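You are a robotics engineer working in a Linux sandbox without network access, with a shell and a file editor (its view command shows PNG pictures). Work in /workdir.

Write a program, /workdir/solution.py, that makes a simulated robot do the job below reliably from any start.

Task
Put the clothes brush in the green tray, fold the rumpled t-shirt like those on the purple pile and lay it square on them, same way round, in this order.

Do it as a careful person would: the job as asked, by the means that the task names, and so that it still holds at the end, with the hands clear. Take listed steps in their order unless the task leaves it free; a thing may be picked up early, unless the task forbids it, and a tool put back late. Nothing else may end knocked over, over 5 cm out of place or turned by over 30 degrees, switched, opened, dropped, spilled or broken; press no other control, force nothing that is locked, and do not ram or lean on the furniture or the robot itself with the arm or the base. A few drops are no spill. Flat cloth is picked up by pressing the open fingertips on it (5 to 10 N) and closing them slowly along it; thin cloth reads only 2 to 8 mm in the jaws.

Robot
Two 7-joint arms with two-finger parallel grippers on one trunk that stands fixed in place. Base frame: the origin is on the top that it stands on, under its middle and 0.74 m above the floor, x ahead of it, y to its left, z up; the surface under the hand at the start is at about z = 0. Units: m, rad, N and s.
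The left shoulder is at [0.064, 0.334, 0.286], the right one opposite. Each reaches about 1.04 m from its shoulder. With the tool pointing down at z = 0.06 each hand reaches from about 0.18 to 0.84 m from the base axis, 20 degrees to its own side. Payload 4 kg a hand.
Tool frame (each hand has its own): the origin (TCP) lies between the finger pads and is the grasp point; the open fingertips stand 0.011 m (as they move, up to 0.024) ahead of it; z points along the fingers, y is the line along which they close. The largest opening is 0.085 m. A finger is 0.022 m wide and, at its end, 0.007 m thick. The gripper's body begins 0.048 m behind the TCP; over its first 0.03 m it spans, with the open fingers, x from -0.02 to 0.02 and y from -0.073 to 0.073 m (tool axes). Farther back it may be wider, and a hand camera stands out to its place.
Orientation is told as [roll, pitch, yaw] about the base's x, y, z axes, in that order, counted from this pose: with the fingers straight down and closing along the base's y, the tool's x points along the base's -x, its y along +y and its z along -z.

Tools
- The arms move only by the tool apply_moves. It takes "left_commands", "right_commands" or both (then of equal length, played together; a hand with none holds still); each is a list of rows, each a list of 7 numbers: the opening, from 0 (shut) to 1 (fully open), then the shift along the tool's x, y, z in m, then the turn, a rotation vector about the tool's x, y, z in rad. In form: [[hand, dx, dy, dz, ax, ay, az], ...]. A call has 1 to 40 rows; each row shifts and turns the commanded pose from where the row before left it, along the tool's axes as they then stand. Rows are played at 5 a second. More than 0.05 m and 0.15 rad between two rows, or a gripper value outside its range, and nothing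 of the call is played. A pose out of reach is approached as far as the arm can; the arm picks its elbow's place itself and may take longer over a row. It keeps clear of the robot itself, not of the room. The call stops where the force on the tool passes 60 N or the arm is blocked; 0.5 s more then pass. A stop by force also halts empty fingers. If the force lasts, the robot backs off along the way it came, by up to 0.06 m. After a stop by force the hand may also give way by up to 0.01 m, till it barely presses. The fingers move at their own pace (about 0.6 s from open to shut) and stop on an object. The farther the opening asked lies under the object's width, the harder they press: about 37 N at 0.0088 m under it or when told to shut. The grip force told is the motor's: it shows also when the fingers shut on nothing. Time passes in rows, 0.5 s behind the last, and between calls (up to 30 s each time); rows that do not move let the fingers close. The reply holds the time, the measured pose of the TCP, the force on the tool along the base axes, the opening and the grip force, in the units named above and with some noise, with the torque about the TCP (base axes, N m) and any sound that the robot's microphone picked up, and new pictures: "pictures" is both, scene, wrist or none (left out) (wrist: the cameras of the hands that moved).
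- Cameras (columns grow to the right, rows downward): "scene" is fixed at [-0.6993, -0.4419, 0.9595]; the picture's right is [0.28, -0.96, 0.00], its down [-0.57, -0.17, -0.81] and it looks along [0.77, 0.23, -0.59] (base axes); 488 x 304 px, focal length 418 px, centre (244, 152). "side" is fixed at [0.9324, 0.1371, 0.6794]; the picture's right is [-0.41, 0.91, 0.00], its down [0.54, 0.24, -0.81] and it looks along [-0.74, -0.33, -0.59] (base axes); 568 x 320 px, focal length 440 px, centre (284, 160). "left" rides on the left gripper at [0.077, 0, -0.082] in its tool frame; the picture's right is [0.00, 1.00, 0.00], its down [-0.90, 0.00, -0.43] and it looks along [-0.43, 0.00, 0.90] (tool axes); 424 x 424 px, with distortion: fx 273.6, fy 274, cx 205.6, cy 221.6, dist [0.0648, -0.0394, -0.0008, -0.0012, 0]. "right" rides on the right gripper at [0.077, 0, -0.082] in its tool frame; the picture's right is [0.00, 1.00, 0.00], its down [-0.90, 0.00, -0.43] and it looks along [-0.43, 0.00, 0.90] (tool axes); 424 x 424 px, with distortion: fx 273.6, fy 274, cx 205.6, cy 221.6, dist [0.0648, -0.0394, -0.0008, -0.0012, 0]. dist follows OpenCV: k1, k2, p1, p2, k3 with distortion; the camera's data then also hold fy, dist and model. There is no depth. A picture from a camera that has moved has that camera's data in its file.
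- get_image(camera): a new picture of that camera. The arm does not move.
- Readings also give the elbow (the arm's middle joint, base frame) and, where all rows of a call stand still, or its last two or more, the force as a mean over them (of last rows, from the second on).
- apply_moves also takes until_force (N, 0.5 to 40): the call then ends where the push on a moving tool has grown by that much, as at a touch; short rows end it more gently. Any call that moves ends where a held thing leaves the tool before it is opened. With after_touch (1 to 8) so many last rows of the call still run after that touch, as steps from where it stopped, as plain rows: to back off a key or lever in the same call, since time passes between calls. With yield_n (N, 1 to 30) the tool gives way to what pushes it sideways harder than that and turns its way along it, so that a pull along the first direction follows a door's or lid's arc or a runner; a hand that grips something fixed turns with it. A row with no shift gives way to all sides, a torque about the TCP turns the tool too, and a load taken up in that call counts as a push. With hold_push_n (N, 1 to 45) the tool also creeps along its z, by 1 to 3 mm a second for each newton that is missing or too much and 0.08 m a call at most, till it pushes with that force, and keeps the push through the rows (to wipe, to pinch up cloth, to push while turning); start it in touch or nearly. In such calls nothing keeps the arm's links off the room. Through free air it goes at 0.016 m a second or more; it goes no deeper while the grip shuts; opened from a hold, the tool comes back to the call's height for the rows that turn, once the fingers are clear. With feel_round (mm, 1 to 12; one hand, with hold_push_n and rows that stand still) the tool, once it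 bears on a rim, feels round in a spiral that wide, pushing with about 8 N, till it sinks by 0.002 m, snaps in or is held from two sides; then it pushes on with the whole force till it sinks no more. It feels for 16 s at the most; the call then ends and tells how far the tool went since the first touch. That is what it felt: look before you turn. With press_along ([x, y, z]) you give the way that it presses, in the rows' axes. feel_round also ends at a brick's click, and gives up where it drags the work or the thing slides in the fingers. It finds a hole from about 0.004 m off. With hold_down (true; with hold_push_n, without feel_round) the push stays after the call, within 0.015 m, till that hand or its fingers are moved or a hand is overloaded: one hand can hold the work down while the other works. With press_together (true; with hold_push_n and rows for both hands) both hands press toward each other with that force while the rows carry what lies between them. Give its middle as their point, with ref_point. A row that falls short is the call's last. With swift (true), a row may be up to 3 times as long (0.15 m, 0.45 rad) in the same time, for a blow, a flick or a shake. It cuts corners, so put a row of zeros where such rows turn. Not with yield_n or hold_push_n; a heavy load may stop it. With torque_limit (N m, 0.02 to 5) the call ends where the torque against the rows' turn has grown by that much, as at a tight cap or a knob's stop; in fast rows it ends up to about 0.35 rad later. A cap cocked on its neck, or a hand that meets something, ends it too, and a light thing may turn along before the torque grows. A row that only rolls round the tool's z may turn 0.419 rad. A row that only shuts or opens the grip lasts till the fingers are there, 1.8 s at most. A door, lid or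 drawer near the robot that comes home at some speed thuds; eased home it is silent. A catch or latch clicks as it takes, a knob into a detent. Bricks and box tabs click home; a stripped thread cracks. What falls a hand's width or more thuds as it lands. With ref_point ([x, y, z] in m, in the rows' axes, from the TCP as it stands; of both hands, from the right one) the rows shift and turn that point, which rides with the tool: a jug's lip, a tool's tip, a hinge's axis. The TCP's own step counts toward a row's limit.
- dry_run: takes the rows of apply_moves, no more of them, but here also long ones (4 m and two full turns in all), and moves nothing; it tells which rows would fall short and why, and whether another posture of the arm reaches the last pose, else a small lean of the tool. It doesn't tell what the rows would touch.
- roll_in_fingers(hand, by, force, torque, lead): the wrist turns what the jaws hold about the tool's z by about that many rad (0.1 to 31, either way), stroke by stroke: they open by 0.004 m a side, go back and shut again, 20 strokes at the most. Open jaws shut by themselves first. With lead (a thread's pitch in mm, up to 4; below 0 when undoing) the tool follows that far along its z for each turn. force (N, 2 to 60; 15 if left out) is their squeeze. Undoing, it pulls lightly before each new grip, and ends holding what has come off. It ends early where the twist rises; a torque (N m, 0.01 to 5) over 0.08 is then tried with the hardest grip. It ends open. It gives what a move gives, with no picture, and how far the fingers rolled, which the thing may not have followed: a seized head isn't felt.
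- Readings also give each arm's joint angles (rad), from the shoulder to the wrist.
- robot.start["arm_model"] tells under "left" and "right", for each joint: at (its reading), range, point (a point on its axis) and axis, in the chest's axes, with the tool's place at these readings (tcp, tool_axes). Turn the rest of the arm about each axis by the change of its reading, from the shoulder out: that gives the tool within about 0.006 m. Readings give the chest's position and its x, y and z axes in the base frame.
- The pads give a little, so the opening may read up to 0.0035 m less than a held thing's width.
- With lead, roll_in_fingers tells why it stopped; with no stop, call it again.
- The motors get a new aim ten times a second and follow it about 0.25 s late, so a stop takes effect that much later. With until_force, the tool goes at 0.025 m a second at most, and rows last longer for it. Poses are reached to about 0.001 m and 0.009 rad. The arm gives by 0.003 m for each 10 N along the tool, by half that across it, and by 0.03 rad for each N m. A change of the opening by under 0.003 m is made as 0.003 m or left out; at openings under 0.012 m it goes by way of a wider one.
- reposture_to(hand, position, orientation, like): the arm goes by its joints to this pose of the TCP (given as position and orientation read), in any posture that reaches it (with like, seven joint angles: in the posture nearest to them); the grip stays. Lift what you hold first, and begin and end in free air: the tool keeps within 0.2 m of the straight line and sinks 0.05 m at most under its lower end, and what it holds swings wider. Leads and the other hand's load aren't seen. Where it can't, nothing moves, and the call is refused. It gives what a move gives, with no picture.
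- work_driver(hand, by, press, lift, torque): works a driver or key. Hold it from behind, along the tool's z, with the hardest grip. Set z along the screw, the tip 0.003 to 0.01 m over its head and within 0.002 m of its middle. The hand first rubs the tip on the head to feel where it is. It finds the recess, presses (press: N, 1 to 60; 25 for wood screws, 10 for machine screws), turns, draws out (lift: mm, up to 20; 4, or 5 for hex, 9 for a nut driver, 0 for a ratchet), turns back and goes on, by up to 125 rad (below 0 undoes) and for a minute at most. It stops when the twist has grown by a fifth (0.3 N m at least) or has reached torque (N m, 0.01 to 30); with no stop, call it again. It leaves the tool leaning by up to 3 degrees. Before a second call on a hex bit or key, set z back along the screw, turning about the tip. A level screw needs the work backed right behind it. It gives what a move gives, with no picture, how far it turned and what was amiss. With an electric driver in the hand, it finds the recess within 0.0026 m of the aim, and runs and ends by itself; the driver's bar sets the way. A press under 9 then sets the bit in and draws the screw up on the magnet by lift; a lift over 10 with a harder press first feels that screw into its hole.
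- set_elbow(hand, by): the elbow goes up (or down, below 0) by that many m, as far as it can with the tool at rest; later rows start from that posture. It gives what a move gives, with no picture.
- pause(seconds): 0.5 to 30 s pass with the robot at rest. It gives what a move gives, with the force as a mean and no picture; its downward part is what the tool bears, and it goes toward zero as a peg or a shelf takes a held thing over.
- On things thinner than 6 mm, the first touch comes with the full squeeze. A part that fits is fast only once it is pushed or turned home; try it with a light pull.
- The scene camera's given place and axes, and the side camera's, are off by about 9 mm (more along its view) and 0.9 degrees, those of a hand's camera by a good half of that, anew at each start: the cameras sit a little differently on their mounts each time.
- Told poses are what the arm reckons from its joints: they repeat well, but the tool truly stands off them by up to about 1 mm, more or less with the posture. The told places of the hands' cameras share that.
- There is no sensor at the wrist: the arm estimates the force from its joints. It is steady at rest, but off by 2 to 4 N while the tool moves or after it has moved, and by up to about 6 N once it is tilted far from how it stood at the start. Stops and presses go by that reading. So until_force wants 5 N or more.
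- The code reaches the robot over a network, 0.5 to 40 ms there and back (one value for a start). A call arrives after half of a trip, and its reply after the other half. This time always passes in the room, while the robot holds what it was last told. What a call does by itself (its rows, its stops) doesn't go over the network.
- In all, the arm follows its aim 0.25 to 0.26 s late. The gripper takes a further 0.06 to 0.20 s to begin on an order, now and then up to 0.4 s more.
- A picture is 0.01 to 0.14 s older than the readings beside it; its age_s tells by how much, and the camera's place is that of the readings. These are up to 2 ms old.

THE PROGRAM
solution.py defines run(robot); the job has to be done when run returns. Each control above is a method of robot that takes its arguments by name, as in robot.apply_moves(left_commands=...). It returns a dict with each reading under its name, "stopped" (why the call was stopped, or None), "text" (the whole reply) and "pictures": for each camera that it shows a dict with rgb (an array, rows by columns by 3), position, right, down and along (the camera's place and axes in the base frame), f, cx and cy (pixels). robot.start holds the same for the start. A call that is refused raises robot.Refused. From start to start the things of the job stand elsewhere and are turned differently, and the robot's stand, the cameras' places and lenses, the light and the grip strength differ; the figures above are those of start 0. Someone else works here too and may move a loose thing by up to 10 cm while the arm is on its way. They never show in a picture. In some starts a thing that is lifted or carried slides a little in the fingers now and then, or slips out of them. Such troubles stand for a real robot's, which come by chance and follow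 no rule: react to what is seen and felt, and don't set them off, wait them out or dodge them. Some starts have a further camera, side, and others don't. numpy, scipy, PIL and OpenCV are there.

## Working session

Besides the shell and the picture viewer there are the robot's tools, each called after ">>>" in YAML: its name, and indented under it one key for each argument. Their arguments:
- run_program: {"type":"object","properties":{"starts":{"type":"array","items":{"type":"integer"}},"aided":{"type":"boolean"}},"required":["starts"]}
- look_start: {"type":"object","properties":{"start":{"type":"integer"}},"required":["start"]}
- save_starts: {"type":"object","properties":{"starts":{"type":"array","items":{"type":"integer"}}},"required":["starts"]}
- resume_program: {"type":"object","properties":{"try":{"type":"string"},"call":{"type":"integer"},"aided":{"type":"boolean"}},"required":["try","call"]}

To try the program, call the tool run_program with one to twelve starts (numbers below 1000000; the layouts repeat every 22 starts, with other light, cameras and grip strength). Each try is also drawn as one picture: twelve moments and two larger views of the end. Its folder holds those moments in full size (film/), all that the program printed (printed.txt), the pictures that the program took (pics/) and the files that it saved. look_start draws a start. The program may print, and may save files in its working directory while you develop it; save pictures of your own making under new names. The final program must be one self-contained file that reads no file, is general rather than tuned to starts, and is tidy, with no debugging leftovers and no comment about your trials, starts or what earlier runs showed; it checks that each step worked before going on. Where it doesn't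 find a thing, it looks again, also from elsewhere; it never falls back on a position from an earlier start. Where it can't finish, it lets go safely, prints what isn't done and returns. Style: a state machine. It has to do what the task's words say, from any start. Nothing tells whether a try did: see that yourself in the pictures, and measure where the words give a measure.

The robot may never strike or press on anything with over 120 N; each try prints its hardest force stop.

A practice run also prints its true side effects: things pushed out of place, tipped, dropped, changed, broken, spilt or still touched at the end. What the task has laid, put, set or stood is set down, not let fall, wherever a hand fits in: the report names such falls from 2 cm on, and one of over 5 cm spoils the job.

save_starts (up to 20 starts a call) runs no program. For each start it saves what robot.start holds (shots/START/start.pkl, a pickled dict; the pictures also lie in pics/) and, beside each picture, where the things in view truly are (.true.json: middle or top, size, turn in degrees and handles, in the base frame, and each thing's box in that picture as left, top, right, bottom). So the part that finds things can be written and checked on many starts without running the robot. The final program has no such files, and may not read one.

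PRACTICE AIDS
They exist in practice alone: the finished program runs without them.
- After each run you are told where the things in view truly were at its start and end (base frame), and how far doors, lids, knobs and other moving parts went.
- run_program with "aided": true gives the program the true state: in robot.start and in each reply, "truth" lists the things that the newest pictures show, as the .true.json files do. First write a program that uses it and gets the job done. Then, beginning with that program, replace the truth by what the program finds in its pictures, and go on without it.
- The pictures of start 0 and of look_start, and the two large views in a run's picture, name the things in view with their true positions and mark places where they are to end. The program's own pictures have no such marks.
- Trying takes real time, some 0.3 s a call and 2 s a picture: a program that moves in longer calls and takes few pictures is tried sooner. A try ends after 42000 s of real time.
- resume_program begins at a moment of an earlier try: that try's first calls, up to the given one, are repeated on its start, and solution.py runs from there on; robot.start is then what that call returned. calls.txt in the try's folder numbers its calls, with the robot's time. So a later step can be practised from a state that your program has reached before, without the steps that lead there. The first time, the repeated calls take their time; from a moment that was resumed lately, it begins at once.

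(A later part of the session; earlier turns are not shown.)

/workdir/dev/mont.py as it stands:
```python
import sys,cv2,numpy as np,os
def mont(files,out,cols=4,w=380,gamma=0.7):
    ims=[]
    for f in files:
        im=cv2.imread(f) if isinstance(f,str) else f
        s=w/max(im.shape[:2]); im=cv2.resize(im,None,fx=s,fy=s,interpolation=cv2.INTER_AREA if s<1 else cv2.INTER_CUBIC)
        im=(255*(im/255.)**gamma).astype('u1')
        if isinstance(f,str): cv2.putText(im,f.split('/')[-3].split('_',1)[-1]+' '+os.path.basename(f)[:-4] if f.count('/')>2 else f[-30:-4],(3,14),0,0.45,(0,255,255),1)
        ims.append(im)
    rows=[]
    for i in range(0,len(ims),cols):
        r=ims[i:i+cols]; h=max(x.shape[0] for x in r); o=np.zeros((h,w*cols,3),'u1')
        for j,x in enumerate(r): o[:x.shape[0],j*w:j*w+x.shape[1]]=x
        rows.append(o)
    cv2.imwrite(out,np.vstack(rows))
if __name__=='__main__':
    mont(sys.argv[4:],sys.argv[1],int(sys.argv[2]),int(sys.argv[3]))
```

```bash
cd /workdir && cat dev/mock.py; cat dev/seq.py dev/pick.py dev/after.py; cat dev/x8.py dev/x9.py; ls runs/028_start81 runs/025_start81; cat runs/028_start81/log.txt | cut -c1-220
```

```text
# geometric stand-in for robot and cloth: checks logic, row limits, reach and clearances
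import sys,os,pickle,json,copy,glob,builtins,traceback
s=int(sys.argv[1]); d=f'/workdir/tmp/m_start{s}'; os.makedirs(d,exist_ok=True); os.chdir(d)
for f in glob.glob('*'): os.remove(f)
sys.path.insert(0,'/workdir'); import importlib.util
spec=importlib.util.spec_from_file_location('sol','/workdir/solution.py'); sol=importlib.util.module_from_spec(spec); sys.modules['sol']=sol; spec.loader.exec_module(sol); globals().update({k:v for k,v in vars(sol).items() if not k.startswith('__')})
rng=np.random.default_rng(s); L=s%22; SLIP=float(os.environ.get('SLIP',0))
S=pickle.load(open('/workdir/tmp/sites_plain.pkl','rb'))[L]
class Mock:
    class Refused(Exception): pass
    def __init__(m):
        m.start=pickle.load(open(f'/workdir/shots/{L}/start.pkl','rb')); m.st={k:v for k,v in m.start.items() if k!='pictures'}; m.st['text']=''
        m.p={h:np.array(m.st[h+'_position']) for h in HANDS}; m.R={h:Rotation.from_euler('xyz',m.st[h+'_orientation']).as_matrix()@POINTING_DOWN for h in HANDS}
        m.pile=Box(*S['pile'],0.229,0.189); m.tray=Box(*S['tray'],0.21,0.13); m.brush=Box(*S['brush'],0.15,0.042); m.bz=0.096; m.bh=None
        m.own=GRID[OFF_SHIRT<0]; m.pos=S['heap']+0.12*unit(m.own-MIDDLE)*np.abs(np.sin(m.own.real*17+m.own.imag*11))*(0.8+0.2*np.cos(3*np.angle(m.own-MIDDLE))); m.face=-np.ones(len(m.own)); m.layer=np.zeros(len(m.own)); m.z=0.004; m.folds=0
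        m.held={}; m.path={}; m.sq={h:complex(*rng.normal(0,0.007,2)) for h in HANDS}; print('true squint',{h:np.round(v*1e3,1) for h,v in m.sq.items()})
        tex=cv2.GaussianBlur(rng.normal(size=GRID.shape),(0,0),2)*20; bg=np.where(S['surface'][...,None],[160,150,130],np.where(S['furniture'][...,None],[110,60,25],[140,105,65]))+tex[...,None]; m.bg=bg.clip(0,255).astype('u1')
        m.print=at(EMBLEM.mask(),m.own)&((m.own.imag<0.268)|(rng.random(len(m.own))<0.35)); m.bad=0
    def apply_moves(m,swift=False,until_force=None,**kw):
        hs=[h for h in HANDS if h+'_commands' in kw]; n=len(kw[hs[0]+'_commands']); assert 0<n<=40 and all(len(kw[h+'_commands'])==n for h in hs); m.st['stopped']=None
        for i in range(n):
            Q={}
            for h in hs:
                r=kw[h+'_commands'][i]; k=3 if swift else 1
                assert 0<=r[0]<=1 and np.linalg.norm(r[1:4])<=0.05*k and np.linalg.norm(r[4:])<=0.15*k,(h,i,r,swift)
                m.p[h]=m.p[h]+m.R[h]@r[1:4]; m.R[h]=m.R[h]@Rotation.from_rotvec(r[4:]).as_matrix()
                q,c=posture(h,m.p[h],m.R[h]); old=np.array(m.st[h+'_joint angles'])*JOINT_SIGNS[h]; q[6]+=2*np.pi*np.round((old[6]-q[6])/2/np.pi)
                if c>1.6 and m.st['t']>3 or abs(q[6])>3.05 or m.p[h][2]<0.017: print('BAD pose',h,np.round(m.p[h],3),np.round(q,2),c); m.bad+=1
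                m.st[h+'_joint angles']=q*JOINT_SIGNS[h]; m.grip(h,r[0]*0.085)
            g=gap_between(*[body(h,np.array(m.st[h+'_joint angles'])*JOINT_SIGNS[h]) for h in HANDS])
            if g<0.01: print('BAD gap',g); m.bad+=1
            if m.held and rng.random()<SLIP and all(m.p[h][2]>0.06 for h in m.held):
                h=list(m.held)[0]; del m.held[h]; m.st[h+'_grip_width']=0.; m.st['stopped']='slip'; m.folds=0; m.pos=flat(m.p[h])+0.1*unit(m.own-MIDDLE)*np.abs(np.sin(m.own.real*17+m.own.imag*11)); break
        for h in hs: m.st[h+'_position']=m.p[h].tolist(); m.st[h+'_orientation']=Rotation.from_matrix(m.R[h]@POINTING_DOWN.T).as_euler('xyz').tolist()
        if m.held and all(m.open[h] for h in m.held): m.drop()
        m.st['t']+=0.5+0.2*n; return dict(m.st)
    def reposture_to(m,hand,position,orientation,like):
        q=np.array(like)*JOINT_SIGNS[hand]; path=np.linspace(np.array(m.st[hand+'_joint angles'])*JOINT_SIGNS[hand],q,12)
        g=gap_between(body(hand,path),body(OTHER[hand],np.array(m.st[OTHER[hand]+'_joint angles'])*JOINT_SIGNS[OTHER[hand]])).min()
        if g<0.005 or abs(q[6])>3.05: print('BAD reposture',g,q); m.bad+=1
        m.p[hand]=np.array(position); m.R[hand]=Rotation.from_euler('xyz',orientation).as_matrix()@POINTING_DOWN
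        m.st.update({hand+'_position':position,hand+'_orientation':orientation,hand+'_joint angles':like,'stopped':None}); m.st['t']+=3; return dict(m.st)
    open={}
    def grip(m,h,w):
        p=m.p[h]; was=m.st[h+'_grip_width']; m.open[h]=w>0.02; p=p+0.01*m.R[h][:,2]*[1,1,0]; yaw=np.angle(flat(m.R[h][:,1]))
        if m.bh==h:
            m.brush=replace(m.brush,centre=flat(p),along=1j*np.exp(1j*yaw)); m.bz=p[2]+0.009
            if w>0.045: m.bh=None; m.bz=0.038
            else: w=0.0416
        elif w<0.04<was and abs(flat(p)-m.brush.centre)<0.02 and abs(p[2]-m.bz)<0.02: m.bh=h; w=0.0416
        if w<0.003:
            k=np.abs(m.pos-flat(p))<0.012
            if h not in m.held and p[2]<0.06+m.z and k.any() and was>0.003: m.held[h]=np.flatnonzero(k)[np.argmin(np.abs(m.pos[k]-flat(p)))]; m.path[h]=[]
            if h in m.held: w=0.004; m.path[h].append((flat(p),p[2],yaw))
        m.st[h+'_grip_width']=w
    def drop(m):
        P={h:np.array(m.path[h]) for h in m.held}; H_=dict(m.held); m.held={}; h=list(P)[0]; a=P[h]; top=a[:,1].real.max(); end=a[-1,0]
        if top<0.045: return
        far=a[np.abs(a[:,0]-end)>0.05]; back=unit(far[-1,0]-end) if len(far) else 1
        if top<0.14:
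            u=unit(a[0,0]-end); mid=np.mean([(p[0,0]+p[-1,0])/2 for p in P.values()])-0.011*u; k=dot(u,m.pos-mid)>0
            m.pos[k]=mirror(m.pos[k],mid,1j*u); m.face[k]*=-1; m.layer[k]=2*m.layer.max()+1-m.layer[k]; m.folds+=1
        elif m.folds>=3 and len(P)==2:
            (l0,l1),(r0,r1)=[P[h][[0,-1],0] for h in HANDS]; rel=(m.pos-(l0+r0)/2)*unit(l1-r1)/unit(l0-r0)
            if dot(back,rel.mean())<0: rel=mirror(rel,0,unit(l1-r1)); m.face*=-1; m.layer*=-1
            m.pos=(l1+r1)/2+rel; m.z=a[-1,1].real-0.035
        elif len(P)==1:
            r=m.own-m.own[H_[h]]; m.pos=end+back*(np.abs(r)+1j*0.07*np.sin(4*np.angle(r))*np.minimum(np.abs(r)/0.2,1)*np.minimum((np.abs(r).max()-np.abs(r))/0.1+0.2,1)); m.face=np.sign(np.cos(4*np.angle(r))); m.layer=np.angle(r); m.folds=0
        else:
            l,r=m.own[H_['left']],m.own[H_['right']]; A,B=P['left'][-1,0],P['right'][-1,0]; w=(m.own-(l+r)/2)/unit(l-r); E=unit(A-B); sd=np.sign(cross(E,back))
            v=w.imag*np.sign(w.imag.mean()); v=np.where(v.min()>-0.06,v,np.abs(v))
            m.pos=(A+B)/2-0.015*back+E*w.real*np.clip(abs(A-B)/abs(l-r),0,1)+1j*E*sd*v; m.face=sd*np.where(v==w.imag,1,-1); m.layer=np.sign(w.imag); m.folds=0
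    def get_image(m,camera):
        R=m.R[camera]; p=dict(m.start['pictures'][camera]); c,sn=np.cos(CAMERA_PITCH),np.sin(CAMERA_PITCH); p.update(position=m.p[camera]+R@CAMERA_IN_TOOL,right=R[:,1],down=R@[-c,0,-sn],along=R@[-sn,0,c])
        e=m.sq[camera]; al=p['along']+e.real*p['right']-e.imag*p['down']; al/=np.linalg.norm(al); ri=np.cross(p['down'],al); ri/=np.linalg.norm(ri); v=View.__new__(View); v.picture=p; v.position=p['position']; v.axes=np.array([ri,np.cross(al,ri),al])
        K=np.array([[p['f'],0,p['cx']],[0,p['fy'],p['cy']],[0,0,1.]]); n=cv2.undistortPoints(np.stack(np.meshgrid(np.arange(424.),np.arange(424.)),-1).reshape(-1,1,2),K,np.array(p['dist']))[:,0]
        d=np.c_[n,np.ones(len(n))]@v.axes; z=(flat(v.position-d*v.position[2]/np.minimum(d[:,2:],-0.01))-CORNER)/CELL
        im=cv2.remap(m.bg,np.float32(z.imag).reshape(424,424),np.float32(z.real).reshape(424,424),cv2.INTER_LINEAR,borderValue=(140,105,65))
        def px(z,h): return np.int32(np.round(np.stack(v.pixels(xyz(z,h)),-1)*8))
        def vis(z,h): return (xyz(np.mean(z),h)-v.position)@v.axes[2]>0.08
        def prism(z,lo,hi,col):
            for h in np.linspace(lo,hi,6):
                if vis(z,h): cv2.fillPoly(im,[px(spaced(z,60),h)],col,cv2.LINE_AA,3)
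        def cloth():
            r=274*0.0032/max(v.position[2]-m.z,0.1)*8; o=np.argsort(m.layer,kind='stable')
            for q,w in zip(px(m.pos[o],m.z).tolist(),(m.print&(m.face>0))[o]): cv2.circle(im,q,int(r),(160,145,135) if w else (75,22,60),-1,8,3)
        prism(m.tray.corners(),0,0.025,(35,90,35))
        if m.z<0.05: cloth()
        prism(m.pile.centre+m.pile.along*PILE_OUTLINE,0,0.06,(75,22,60)); prism(Box(m.pile.centre-0.06*m.pile.along,m.pile.along,0.02,0.12).corners(),0.06,0.06,(160,145,135))
        if m.z>=0.05: cloth()
        prism(m.brush.corners(),m.bz-0.01,m.bz,(190,125,52))
        p['rgb']=(im+rng.normal(0,2,im.shape)).clip(0,255).astype('u1'); return {'pictures':{camera:p},'stopped':None}
m=Mock()
try: sol.run(m)
except Exception: builtins.print(traceback.format_exc()[-900:])
log=open('log.txt').read().split('\n'); ab={'draw_out':'D','open_strip':'O','spread':'S','fold_side':'F','fold_across':'H','stack':'T'}
own=(m.pos-m.pile.centre)/m.pile.along; neck=own[np.abs(m.own-0.4j)<0.01].mean()
builtins.print(s,'t%.0f'%m.st['t'],'bad',m.bad,' '.join(ab.get(l.split()[2],l.split()[2][7:])+l.split()[3] for l in log if l.startswith('picture') and len(l.split())>3),'|',[l[:60] for l in log if ': ' in l and not l.startswith((' ','true'))][:4],log[-2][:20],'neck %.3f %.3f'%(neck.real,neck.imag))
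import sys,glob,re
ab={'draw_out':'D','open_strip':'O','spread':'S','fold_side':'F','fold_across':'H','stack':'T','end':'E','adjust':'A'}
for d in sorted(glob.glob(f'/workdir/runs/{sys.argv[1]}_start*')):
    out=[]; sb=[]
    for l in open(d+'/log.txt'):
        w=l.split()
        if l.startswith('picture'): out.append(ab.get(w[2],w[2].replace('spread_',''))+(w[3] if len(w)>3 else ''))
        elif l.startswith('  fit'): out.append('(%s)'%w[2].split('.')[0])
        elif l.startswith('  squared'): out.append('{%.0fx%.0f r%s}'%(1e3*float(w[1]),1e3*float(w[3]),w[5]))
        elif re.match(r'[a-zA-Z_ ]+: ',l) and not l.startswith((' ','Not')):
            if l[:70].strip() not in sb: sb.append(l[:70].strip())
            out.append('!%d'%sb.index(l[:70].strip()))
    s=' '.join(out); s=re.sub(r'\(\d+\) \((\d+)\) ',r'[\1]',s); s=re.sub(r'\((\d+)\) ',r'(\1)',s)
    print(d.split('start')[1],s[:420],sb)
# pick.py RUN regex [cols w]: montage of debug pictures whose name matches
import sys,glob,re
sys.path.insert(0,'/workdir/dev')
from mont import mont
import cv2
f=[]
for d in sorted(glob.glob('/workdir/runs/%s*'%sys.argv[1])):
    for l in open(d+'/log.txt'):
        w=l.split()
        if l.startswith('picture') and re.search(sys.argv[2],w[2]):
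            im=cv2.imread(d+'/d_%02d.png'%int(w[1])); cv2.putText(im,w[1],(3,16),0,0.6,(0,255,255),1); f.append(im)
a,b=(map(int,sys.argv[5:7]) if len(sys.argv)>6 else (0,99)); print(len(f))
mont(f[a:b],'/workdir/tmp/a.png',int(sys.argv[3]),int(sys.argv[4]),0.7)
# after.py RUN regex cols w [from to]: montage of the pictures that follow a matching one
import sys,glob,re,os
sys.path.insert(0,'/workdir/dev')
from mont import mont
import cv2
f=[]
for d in sorted(glob.glob('/workdir/runs/%s*'%sys.argv[1])):
    for l in open(d+'/log.txt'):
        w=l.split()
        if l.startswith('picture') and re.search(sys.argv[2],w[2]) and os.path.exists(d+'/d_%02d.png'%(int(w[1])+1)):
            im=cv2.imread(d+'/d_%02d.png'%(int(w[1])+1)); cv2.putText(im,str(int(w[1])+1),(3,16),0,0.6,(0,255,255),1); f.append(im)
a,b=(map(int,sys.argv[5:7]) if len(sys.argv)>6 else (0,99)); print(len(f))
mont(f[a:b],'/workdir/tmp/a.png',int(sys.argv[3]),int(sys.argv[4]),0.7)
P.update(sx=0.03,chest=0.226,topen=0.052)
def experiment(robot):
    global PINCH_OPENING
    job=quick(robot); job.see_shirt()
    try:
        strip,_=job.cloth.squared(1j*job.lie.turn); o=(job.cloth.points-strip.centre)/strip.along; a=o.imag[np.abs(o.real+0.014)<0.02]; strip.width=np.ptp(a)+0.004; print('  width',strip.width,(a.max()+a.min())/2)
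        job.site.arrange(Box(0.687+0.389j,np.exp(1j*np.radians(128)),0.229,0.189),job.site.tray); pile=job.site.pile
        plan,pts=xplan_stack(job.site,strip); PINCH_OPENING=P['topen']; job.pinch(plan)
        for a,b in((2,6),(6,12),(12,14),(14,16),(16,19)): job.carry(plan.part(slice(a,b)),0.035); corners(job,str(b),hang_frame(job)); xfilm(job,str(b))
        job.release(plan,0); job.check_stack(); corners(job,'end',(pile.centre,pile.along))
    except Setback as e: print('setback',e); xfilm(job,'fail')
run=experiment
P.update(l1=.5,l2=.5,s1=.3,s2=.5)
def cheapest(plans): return replace(min([p for p in plans if p.paths] or [Plan()],key=lambda p:p.cost),cost=5)
runs/025_start81:
calls.txt
d_01.png
d_02.png
d_03.png
film
film.png
log.txt
m_01.pkl
m_02.pkl
m_03.pkl
p_02_before.pkl
p_02_before.png
p_03_after.pkl
p_03_after.png
pics
printed.txt
r_01.png
r_02.png
r_03.png
solution.py

runs/028_start81:
calls.txt
d_01.png
f_scene_01.png
f_scene_03.png
f_scene_05.png
f_scene_07.png
f_scene_09.png
f_side_02.png
f_side_04.png
f_side_06.png
f_side_08.png
f_side_10.png
film
film.png
log.txt
m_01.pkl
p_01_after.pkl
p_01_after.png
pics
printed.txt
solution.py
  pile (0.684,0.386) 128 tray (0.212,-0.170)
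   t261.8 +0.9 r1 n1 l [0.312 0.208 0.560] F[3 -0 2] w85.0 dq[0.0 -0.0 -0.0]  
shirt area 0.0674 box 0.430 x 0.179 print 0.0000 views 1 (0.399,0.189)
  squared 0.425 x 0.177 ragged 9 turn -0.3
  width 0.1601756743666024 -0.00029199964948964374
  pile (0.687,0.389) 128 tray (0.212,-0.170)
  plan left (0.438,0.153) -> (0.779,0.350) lean 0.13 max 0.42 end 0.42 cost 5.00
  plan right (0.346,0.192) -> (0.698,0.282) lean 0.65 max 0.94 end 0.78 cost 5.00
picture 1  5.0
   t267.2 r5 repost r [0.509 -0.338 0.317] dq 0.04 
   t271.9 r4 repost r [0.264 0.186 0.133] dq 0.02 
   t276.9 r5 repost l [0.424 0.159 0.134] dq 0.03 
   t278.0 +1.1 r1 n1 l [0.424 0.159 0.134] F[3 1 1] w51.9 dq[0.0 -0.0 0.0] r [0.264 0.186 0.133] F[0 0 1] w52.3 dq[0.0 -0.0 0.0]  
   t279.6 +1.6 r2 n5 l [0.438 0.154 0.053] F[2 -1 3] w51.9 dq[0.0 -0.0 0.0] r [0.340 0.195 0.054] F[-1 0 1] w52.3 dq[-0.0 0.1 -0.1]  
   t280.7 +1.1 r13 n3 l [0.438 0.153 0.025] F[1 2 5] w52.3 dq[0.0 -0.0 0.0] r [0.341 0.195 0.026] F[-1 0 6] w52.6 dq[-0.0 0.1 -0.1]  
   t288.4 +7.7 r181 n5 l [0.439 0.153 0.029] F[-0 0 7] w6.2 dq[0.0 -0.0 0.0] r [0.341 0.196 0.029] F[-1 -1 6] w5.1 dq[-0.0 0.1 -0.1]  
   t291.8 +3.4 r75 n13 l [0.481 0.278 0.321] F[2 1 2] w5.9 dq[0.2 -0.2 0.0] r [0.377 0.257 0.320] F[-2 1 -1] w5.1 dq[-0.1 0.2 -0.1]  
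  corners 6 (-37 29 117) (28 2 111) (-20 -18 144) (12 22 126) (-3 -27 102) top 0.322
   t294.7 +2.9 r53 n11 l [0.632 0.540 0.319] F[2 -1 1] w5.9 dq[0.0 -0.0 0.0] r [0.552 0.468 0.319] F[-2 0 -2] w4.7 dq[-0.1 0.7 -0.8]  
  corners 12 (-38 26 116) (16 -10 113) (-24 -24 146) (6 15 123) (-6 -58 108) top 0.322
   t296.4 +1.7 r34 n5 l [0.665 0.496 0.244] F[4 2 0] w5.9 dq[0.0 -0.0 0.0] r [0.585 0.425 0.245] F[-3 2 0] w4.7 dq[-0.1 0.6 -0.7]  
  corners 14 (-47 -25 48) (14 -43 43) (-27 -40 74) (-5 -27 50) (-9 -52 34) top 0.247
   t298.0 +1.6 r38 n5 l [0.723 0.422 0.156] F[3 1 3] w5.9 dq[0.0 -0.0 0.0] r [0.641 0.354 0.157] F[-3 1 1] w4.7 dq[-0.1 0.4 -0.5]  
  corners 16 (-55 -127 45) (9 -142 42) (-39 -128 63) (-15 -127 44) (-17 -145 26) top 0.159
   t300.1 +2.1 r52 n4 l [0.779 0.351 0.106] F[3 1 3] w5.9 dq[-0.0 0.0 -0.0] r [0.697 0.282 0.106] F[-2 1 1] w4.7 dq[-0.1 0.3 -0.6]  
  corners 19 (-55 -156 67) (12 -166 75) (-36 -144 79) (-13 -158 68) (-19 -186 64) top 0.107
   t301.4 +1.3 r17 n1 l [0.779 0.351 0.106] F[3 1 2] w24.2 dq[-0.0 0.0 -0.0] r [0.697 0.282 0.106] F[-2 1 1] w23.8 dq[-0.1 0.3 -0.6]  
   t303.4 +2.0 r14 n4 l [0.743 0.374 0.215] F[4 -0 2] w24.2 dq[-0.0 0.0 -0.0] r [0.637 0.234 0.216] F[-2 1 1] w23.8 dq[-0.2 0.4 -0.6]  
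== check_stack t 303.4
   t306.4 r3 repost r [0.640 -0.444 0.392] dq 0.03 
   t309.3 r3 repost r [0.222 -0.582 0.460] dq 0.03 
   t311.6 r2 repost l [0.545 0.379 0.400] dq 0.02 
   t312.9 +1.3 r1 n1 l [0.545 0.379 0.399] F[3 3 2] w84.6 dq[-0.0 0.0 -0.0]  
  corners end (45 69 67) (-23 76 75) (26 56 79) (2 69 68) (7 97 64) top 0.100
```

```bash
cd /workdir && python3 dev/mont.py tmp/a.png 3 420 runs/028_start81/p_01_after.png runs/028_start81/f_side_10.png runs/028_start81/f_scene_09.png runs/025_start81/p_02_before.png runs/025_start81/r_02.png runs/025_start81/r_03.png; cat dev/x3.py dev/x4.py | head -90
```

```text
# crease-lift experiments
P=dict(H=0.13,d=0.15,drag=0.0,stretch=0.005,cx=(0.087,0.091),cy=(0.022,0.365),sweep=0.03,step=0.03,sides=(1,-1),stack=1,sx=0.02,chest=0.224)
FR=[None]; NR=[0]
def rpic(job,name,marks=(),z=0.004,frame=None,view=None):
    v=view or SHIRTVIEW[0]; centre,up=frame or FR[0]; N=400; size=0.56 if frame is None else 0.34
    t=np.linspace(-size/2,size/2,N); fine=centre+up*(-t[:,None]-1j*t[None,:])
    im=cv2.remap(v.picture['rgb'],*v.pixels(xyz(fine,z)),cv2.INTER_CUBIC)[:,:,::-1].copy(); im=(255*(im/255.)**0.6).astype('u1')
    def px(p): q=(p-centre)/up; return int(round((-q.imag/size+.5)*(N-1))),int(round((-q.real/size+.5)*(N-1)))
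    for a in np.arange(-6,7)*0.05:
        for b in np.arange(-6,7)*0.05: cv2.circle(im,px(centre+up*complex(a,b)),1,(0,255,255) if b else (255,255,0),-1)
    for m in marks: cv2.circle(im,px(m),3,(0,255,0),1)
    cv2.putText(im,'%d %s'%(RUN,name),(3,392),0,0.5,(255,255,255),1); NR[0]+=1; cv2.imwrite('r_%02d.png'%NR[0],im)
def xfilm(self,name):
    for cam in('scene','side'):
        p=self.arms.robot.get_image(camera=cam)['pictures'][cam]
        o=np.array([p['right'],p['down'],p['along']])@((self.arms.pose['left'][0]+self.arms.pose['right'][0])/2-[0,0,0.06]-p['position']); u,v=o[:2]/o[2]*p['f']+[p['cx'],p['cy']]; k=0.55*p['f']/o[2]/400
        im=cv2.warpAffine(p['rgb'][:,:,::-1],np.array([[k,0,u-200*k],[0,k,v-200*k]]),(400,400),flags=cv2.INTER_CUBIC|cv2.WARP_INVERSE_MAP); im=(255*(im/255.)**0.6).astype('u1')
        cv2.putText(im,'%d %s'%(RUN,name),(3,392),0,0.5,(255,255,255),1); NR[0]+=1; cv2.imwrite('f_%s_%02d.png'%(cam,NR[0]),im)
def xplan_side(site,lie,side):
    pts=lie.spread(side*np.array(P['cx'])+1j*np.array(P['cy'])); line=unit(pts[1]-pts[0]); out=-1j*side*line
    inward,z,taut=through([(0,ON_CLOTH,0),(P['d'],P['H'],1),(0.02-P['drag'],LAY_HEIGHT,1)],[4,4]).T
    tracks=[np.column_stack([xyz(p-out*inward+e*line*taut*P['stretch']/2,z),np.angle(out)+0*z]) for p,e in zip(pts,(-1,1))]
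    return either_way_round(site,tracks,True),pts
def xplan_stack(site,strip):
    pile=site.pile; up=strip.along; start=strip.centre+up*(strip.length/2-P['chest']); hang=P['chest']-0.02
    end=pile.centre+pile.along*(PILE_LENGTH/2-hang); top,brink,low=PILE_HEIGHT+hang+0.03,PILE_HEIGHT+hang-OVERHANG,PILE_HEIGHT+0.022
    keys=[(start,0.001,0),(start+P.get('l1',0.7)*hang*up,0.8*hang,P.get('s1',0)),(start+P.get('l2',0.8)*hang*up,top,P.get('s2',0)),(end+(hang+0.035)*pile.along,top,1),(end+(hang+0.035)*pile.along,brink+0.005,1),(end+(hang-0.02)*pile.along,brink,1),(end+OVERHANG*pile.along,low+0.006,1),(end,low,1)]
    x,y,z,share=through([(p.real,p.imag,*r) for p,*r in keys],[3,1,6,1,1,3,2]).T; plans=[]; half=strip.width/2-P['sx']
    for s in(1,-1):
        angle=np.angle(s*up)+share*(np.angle(s*pile.along)-np.angle(s*up))
        plans.append(make_plan(site,{h:np.column_stack([xyz(x+1j*y+SIDE[h]*1j*half*np.exp(1j*angle),z),angle]) for h in HANDS},True))
    return cheapest(plans),start+np.array([1j,-1j])*half*up
def quick(robot):
    job=Job(robot); job.to_do=job.to_do[1:]; job.site.__dict__.update(SITE); job.site.arrange(Box(0.684+0.386j,np.exp(1j*np.radians(128)),0.229,0.189),Box(0.212-0.170j,np.exp(1j*np.radians(141)),0.212,0.132))
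    job.eyes.white=WHITE; job.eyes.squint=SQ; job.expected=0.41+0.18j+0.15*np.exp(1j*np.arange(7))
    job.lie=Lie(0.3242-0.0047j,0.9232-0.3844j); FR[0]=(job.lie.spread(0.2j),1j*job.lie.turn); return job
def experiment(robot):
    job=quick(robot); job.see_shirt()
    try:
        if len(P['sides'])==2: job.lie=job.cloth.flat_lie(job.lie) or job.lie
        for side in P['sides']:
            plan,pts=xplan_side(job.site,job.lie,side); rpic(job,'side',pts); job.pinch(plan)
            job.carry(plan.part(slice(2,6)),P['step']); xfilm(job,'top'); job.carry(plan.part(slice(6,-1)),P['step']); xfilm(job,'low'); job.release(plan,P['sweep']); job.see_shirt()
        strip,_=job.cloth.squared(1j*job.lie.turn); job.see_pile(); plan,pts=xplan_stack(job.site,strip); rpic(job,'strip',pts)
        if P['stack']:
            job.pinch(plan)
            for a,b in((2,6),(6,12),(12,14),(14,19)): job.carry(plan.part(slice(a,b)),P['step']); xfilm(job,str(b))
            job.release(plan,0); job.check_stack()
    except Setback as e: print('setback',e); xfilm(job,'fail')
SITE,WHITE,SQ=pickle.load(open('/workdir/tmp/state81.pkl','rb'))
run=experiment
P.update(drag=0.022,cx=(0.091,0.088),zh=0.08,zd=0.1,zlow=0.035,zend=-0.215,zx=0.02,half=1,hsweep=0.03)
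def xplan_roll(site,strip):
    up=strip.along; start=strip.centre+up*(strip.length/2-P['chest']); half=strip.width/2-P['zx']
    y,z=through([(0,ON_CLOTH),(P['zd'],P['zh']),(P['zd']-P['zh']+P['zlow']-0.01,P['zlow']),(P['zend']+0.03,P['zlow']),(P['zend'],LAY_HEIGHT+0.004)],[3,2,5,1]).T
    tracks=[np.column_stack([xyz(start+up*(y+1j*s*half),z),np.angle(up)+0*z]) for s in(1,-1)]
    return either_way_round(site,tracks,True),[flat(t[k]) for t in tracks for k in(0,-1)]
def xplan_transfer(site, cloth, packet):
    pile, outward = site.pile, -packet.along
    offsets = (np.array(cloth.end_grips(packet)) - packet.centre) / outward
    lead = offsets.real.mean()
    start, end, hang = packet.centre + lead * outward, pile.centre - lead * pile.along, packet.length / 2 + lead
    top, brink, low = PILE_HEIGHT + hang + 0.03, PILE_HEIGHT + hang - OVERHANG, PILE_HEIGHT + 0.022
    keys = [(start, 0.001, 0, 0, 0), (start - 0.5 * hang * outward, 0.6 * hang, 0, 0.35, 0.004),
            (start - 0.8 * hang * outward, top, 0, 0.5, 0.004), (end + (hang + 0.035) * pile.along, top, 1, 0.5, 0.004),
            (end + (hang + 0.035) * pile.along, brink + 0.005, 1, 0.5, 0.004),
            (end + (hang - 0.02) * pile.along, brink, 1, 0.5, 0.004),
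            (end + OVERHANG * pile.along, low + 0.006, 1, 0, 0.004), (end, low, 1, 0, 0)]
    x, y, height, share, pitch, slack = through([(point.real, point.imag, *rest) for point, *rest in keys],[2, 2, 6, 1, 1, 3, 2]).T
    plans = []
    for sides in (offsets, offsets[::-1]):
        line = 1j * np.sign(sides[0].imag)
        angle = np.angle(outward) + share * (np.angle(-line * pile.along / 1j) - np.angle(line * outward / 1j))
        tracks = {}
        for hand, offset in zip(HANDS, sides - lead):
            shift = offset.real * np.cos(np.pi * pitch) + 1j * (offset.imag - np.sign(offset.imag) * slack / 2)
            tracks[hand] = np.column_stack([xyz(x + 1j * y + shift * np.exp(1j * angle), height + offset.real * np.sin(np.pi * pitch)), angle])
        plans.append(make_plan(site, tracks, True))
    return cheapest(plans)
def experiment(robot):
    job=quick(robot); job.see_shirt()
    try:
        if len(P['sides'])==2: job.lie=job.cloth.flat_lie(job.lie) or job.lie
        for side in P['sides']:
            plan,pts=xplan_side(job.site,job.lie,side); rpic(job,'side',pts); job.pinch(plan)
            job.carry(plan.part(slice(2,6)),P['step']); job.carry(plan.part(slice(6,-1)),P['step']); job.release(plan,P['sweep']); job.see_shirt()
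        if P['half']:
            strip,_=job.cloth.squared(1j*job.lie.turn); plan,pts=xplan_roll(job.site,strip); rpic(job,'strip',pts); job.pinch(plan)
            for a,b in((2,5),(5,10),(10,13)): job.carry(plan.part(slice(a,b)),P['step']); xfilm(job,'z%d'%b)
            job.release(plan,P['hsweep']); job.see_shirt()
```

View /workdir/tmp/a.png

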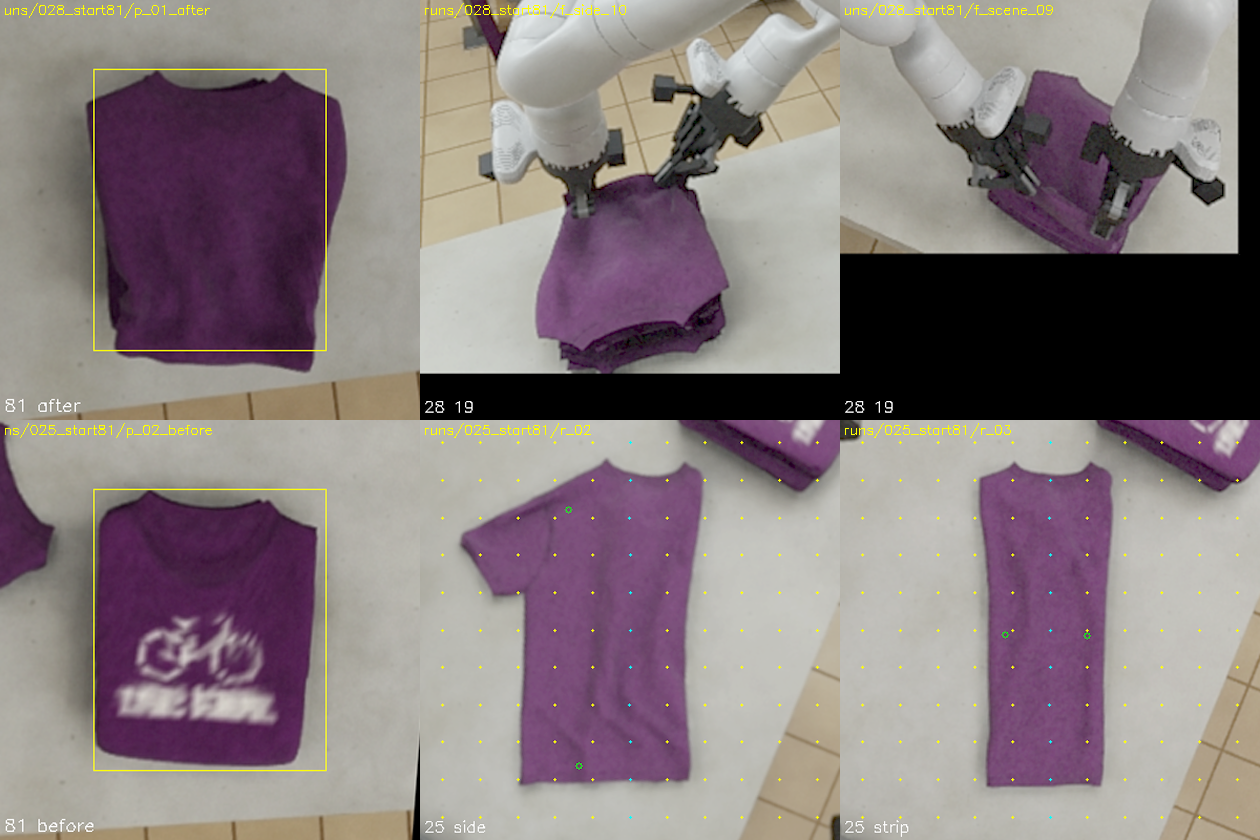

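```bash
cd /workdir && python3 dev/seq.py 021; python3 dev/after.py 021 hehe 6 250
```

```text
103 [30]D0.9 [24]O0.8 [13]hesl9.9 [6]hehe7.4 [17]D0.7 [21]D0.7 [21]O0.9 [4]slhe9.5 [7]slsl11.0 [7]slhe9.9 [7]hehe8.9 (10)F0.2 (5)bad !0 [5]slhe10.9 [6]hehe8.1 (14)F0.2 (6)bad !0 [7]slhe10.1 (11)F0.3 (7)F1.7 ['Spreading the shirt again: the first side fold is off']
107 [31]D0.9 [29]D0.9 [23]D0.7 [18]D0.8 [27]D0.6 [29]O1.5 [6]slhe17.9 [7]slhe13.1 [7]shsh14.2 [6]hesl14.1 !0 [29]D0.5 [19]O1.4 [8]D0.5 [30]D0.6 [32]O1.4 [20]D0.5 [22]O1.4 [10]D0.6 ['spread: stopped in row 14 (left hand): the arm was blocked (hand on so']
108 [31]D0.5 [32]O1.1 [5]hesl8.0 [5]hesl8.9 [6]slsl8.3 [7]hesl9.6 [6]hesl6.9 [12]hesl7.5 [8]hesl8.3 (11)F0.2 (4)F0.4 {427x156 r10} bad !0 [18]D0.5 [25]O1.2 [13]shsh7.8 [16]D0.5 [19]O1.2 [9]D0.4 [21]D0.5 ['Spreading the shirt again: the side folds are off']
88 !0 [31]D0.5 [30]O1.1 [10]hesl8.8 [9]hesl8.1 [9]hesl6.6 [19]D0.4 [26]O1.0 [12]D0.4 [18]O1.1 [4]shsh6.7 [6]hesl6.5 (5)F0.2 (4)F0.2 {418x148 r6} bad !1 [19]D0.5 [25]O1.2 [9]slhe7.3 [17]D0.4 [26]D0.5 ['place_brush: stopped (right hand): the held thing left the tool; the c', 'Spreading the shirt again: the side folds are off']
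89 [35]D0.5 [27]O1.7 [4]slhe14.8 (13)F0.1 (5)F0.7 {426x167 r13} H6.5 {223x174 r6} T7.6 []
90 [32]D0.7 [22]O2.1 [8]slhe15.5 [10]slhe15.3 (9)slhe13.2 (9)F0.7 (7)bad !0 [8]slhe20.1 [7]slsl15.0 [10]hehe15.1 (10)F0.8 (3)bad !0 [4]slhe18.3 [8]hehe12.6 (8)F1.0 (4)F6.4 {419x142 r15} bad !1 [21]D0.9 [29]O2.1 [12]slhe14.9 [6]slsl14.3 ['Spreading the shirt again: the first side fold is off', 'Spreading the shirt again: the side folds are off']
92 [31]D0.7 [23]O1.2 [21]D0.7 [23]O1.2 [5]hesl7.9 [12]hesl9.4 [11]hesl10.1 [11]hesl10.4 [11]hesl10.4 (12)F0.4 (8)bad !0 [8]D0.8 [23]O1.2 [17]D0.7 [26]O1.3 [5]slsl9.2 [6]hehe8.5 (14)F0.2 (6)bad !0 [6]slhe10.0 ['Spreading the shirt again: the first side fold is off']
93 [31]D0.8 [23]O2.8 [10]hehe9.6 (13)F0.5 (12)bad !0 [13]hesl14.6 [8]shsh15.4 [10]hehe14.0 (9)hesl11.3 [7]hehe9.7 [14]hesl13.1 [6]shsh13.5 [7]hehe10.0 (6)F0.5 (3)F2.2 {423x143 r6} bad !1 [21]D0.6 [28]D1.0 [25]D0.7 [24]O2.9 ['Spreading the shirt again: the first side fold is off', 'Spreading the shirt again: the side folds are off']
94 [31]D0.7 [25]D0.7 [23]O2.9 [22]D0.6 [15]D0.7 [22]O2.6 !0 [3]slhe25.4 [16]D1.6 [29]O3.0 [7]slhe30.5 [14]slhe25.6 [15]hesl27.9 (4)slhe25.7 [9]slsl23.0 !1 [9]slsl24.3 [8]hehe23.7 (8)F2.6 (3)F6.6 ['open_strip: stopped in row 1 (right hand): the held thing left the too', 'spread: stopped in row 2 (right hand): the held thing left the tool; t']
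96 [33]D0.7 [30]D0.7 [25]D0.8 [21]O4.3 [13]D0.7 [24]O3.4 [3]shsh13.3 [9]hesl8.9 [6]hesl10.3 [4]hehe9.5 (10)F0.6 (5)F1.4 {424x159 r8} bad !0 [16]D0.7 [18]D0.8 [27]D0.8 [27]D0.8 [24]D1.0 [20]O3.0 ['Spreading the shirt again: the side folds are off']
98 [31]D0.4 [32]O1.3 [9]slsl9.2 [10]hesl10.4 (11)F0.4 (5)F2.2 {419x160 r6} bad !0 [17]D0.5 [31]O1.4 [9]shsh11.0 (10)F0.2 (5)F0.3 {430x171 r17} H3.3 {211x175 r3} T2.8 ['Spreading the shirt again: the side folds are off']
99 [31]D0.7 [22]O1.7 [6]slsl17.2 [6]hehe16.4 (9)slhe15.8 [11]hehe13.2 [14]shsh16.9 [10]hehe13.5 [7]hehe14.9 [8]hesl24.0 [5]hehe14.5 [14]shsh17.0 (12)hehe13.0 [8]hehe15.0 (12)F6.2 (7)bad !0 [6]D0.7 [20]O1.8 [6]hesl17.1 ['Spreading the shirt again: the first side fold is off']
19
```

View /workdir/tmp/a.png

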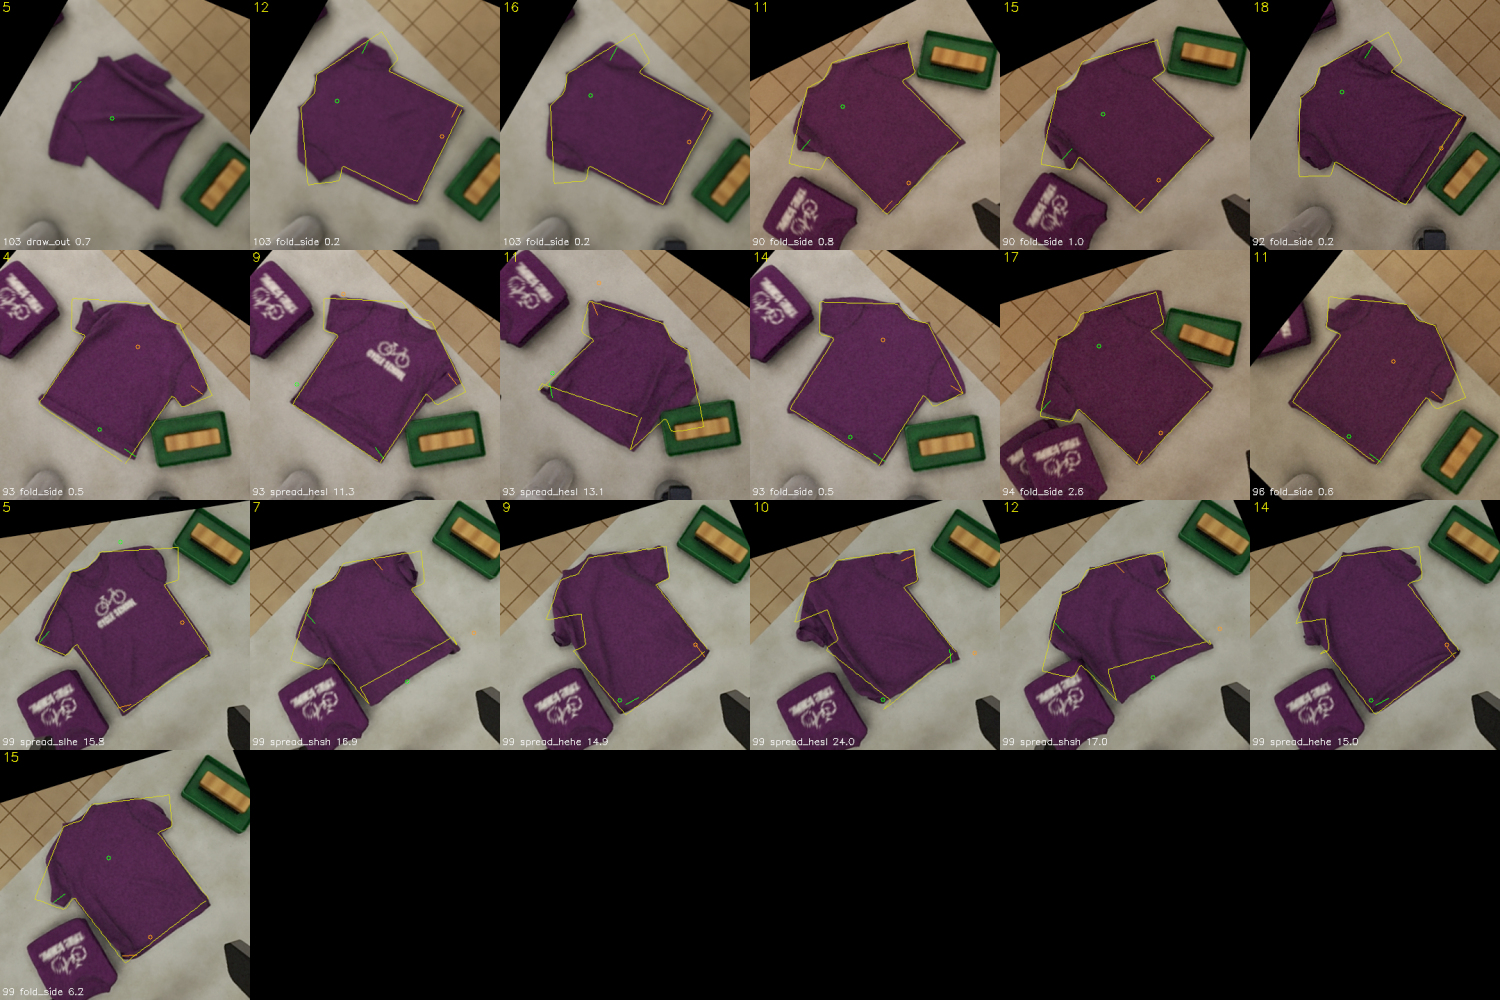

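```bash
cd /workdir && grep -n "picture 16" -B6 -A26 runs/021_start94/log.txt | cut -c1-200; python3 dev/mont.py tmp/a.png 3 420 runs/021_start94/d_15.png runs/021_start94/d_16.png runs/021_start94/d_17.png
```

```text
437-shirt area 0.1137 box 0.475 x 0.341 print 0.0000 views 1 (0.360,-0.427)
438-  fit False 26.6
439-  fit True 8.2
440-== spread t 925.7
441-  plan left (0.272,-0.241) -> (0.281,-0.241) lean 0.12 max 0.61 end 0.20 cost 23.72
442-  plan right (0.167,-0.501) -> (0.473,-0.433) lean 0.30 max 0.95 end 0.20 cost 23.72
443:picture 16 spread_hehe 23.7
444-   t929.5 r3 repost r [0.154 -0.522 0.132] dq 0.06 
445-   t933.9 r3 repost l [0.272 -0.241 0.133] dq 0.03 
446-   t935.0 +1.1 r1 n1 l [0.272 -0.241 0.133] F[2 -1 3] w40.8 dq[0.0 -0.0 0.0] r [0.154 -0.522 0.132] F[1 2 -2] w40.5 dq[0.0 -0.1 0.0]  
447-   t937.0 +2.0 r1 n3 l [0.271 -0.242 0.054] F[-0 -0 3] w40.5 dq[0.0 0.0 -0.0] r [0.167 -0.504 0.055] F[-0 1 0] w40.5 dq[0.0 -0.0 0.0]  
448-   t938.1 +1.1 r7 n3 l [0.273 -0.243 0.025] F[0 -0 4] w40.8 dq[0.0 0.0 -0.0] r [0.167 -0.503 0.026] F[2 -0 1] w40.5 dq[0.0 -0.0 0.0]  
449-   t954.4 +16.3 r175 n5 l [0.272 -0.243 0.027] F[-2 -1 5] w3.6 dq[0.0 -0.0 0.0] r [0.168 -0.504 0.028] F[1 1 -0] w3.3 dq[0.0 -0.0 0.0]  
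450-   t956.7 +2.3 r22 n8 swift l [0.332 -0.282 0.493] F[0 -1 0] w3.3 dq[-0.0 0.1 -0.0] r [0.243 -0.511 0.495] F[-1 0 -1] w3.3 dq[-0.2 0.1 0.0]  
451-   t957.9 +1.2 r10 n2 until l [0.338 -0.265 0.493] F[-2 -1 2] w3.3 dq[-0.0 0.1 -0.0] r [0.236 -0.528 0.495] F[0 2 0] w3.3 dq[-0.1 0.1 0.0]  
452-   t965.1 +7.2 r64 n30 swift l [0.282 -0.239 0.033] F[1 -1 3] w3.3 dq[-0.1 0.2 -0.2] r [0.473 -0.432 0.033] F[1 2 -2] w2.7 dq[-0.3 0.5 -0.5]  
453-   t967.0 +1.9 r10 n1 l [0.281 -0.242 0.033] F[1 -2 4] w24.3 dq[-0.1 0.2 -0.2] r [0.472 -0.433 0.032] F[1 1 -1] w23.7 dq[-0.3 0.5 -0.5]  
454-   t967.9 +0.9 r6 n2 l [0.260 -0.263 0.037] F[3 -0 2] w24.3 dq[-0.1 0.2 -0.2] r [0.451 -0.455 0.037] F[1 1 -2] w23.7 dq[-0.3 0.5 -0.5]  
455-   t969.2 +1.3 r6 n4 l [0.303 -0.237 0.143] F[2 -2 1] w24.3 dq[-0.1 0.2 -0.2] r [0.470 -0.433 0.143] F[-0 1 -1] w23.7 dq[-0.5 0.7 -0.5]  
456-== inspect t 969.2
457-   t972.8 r2 repost l [0.546 0.283 0.362] dq 0.01 
458-   t976.2 r2 repost l [0.222 0.583 0.460] dq 0.02 
459-   t979.5 r2 repost r [0.375 -0.232 0.560] dq 0.04 
460-   t980.8 +1.3 r1 n1 r [0.376 -0.232 0.559] F[1 1 -1] w85.2 dq[-0.0 0.0 0.0]  
461-   t985.1 r3 repost r [0.222 -0.582 0.461] dq 0.02 
462-   t988.0 r2 repost l [0.426 0.378 0.521] dq 0.04 
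463-   t990.9 r2 repost l [0.375 0.036 0.559] dq 0.07 
464-   t992.2 +1.3 r1 n1 l [0.374 0.037 0.559] F[0 -2 3] w85.2 dq[0.1 -0.1 0.0]  
465-shirt area 0.1408 box 0.488 x 0.417 print 0.0000 views 2 (0.503,-0.208)
466-  fit False 8.1
467-  rehearse (0.505,-0.193) 47 7.2
468-== fold_side t 992.2
469-  plan right (0.266,-0.250) -> (0.336,-0.311) lean 0.24 max 0.25 end 0.16 cost 2.65
```

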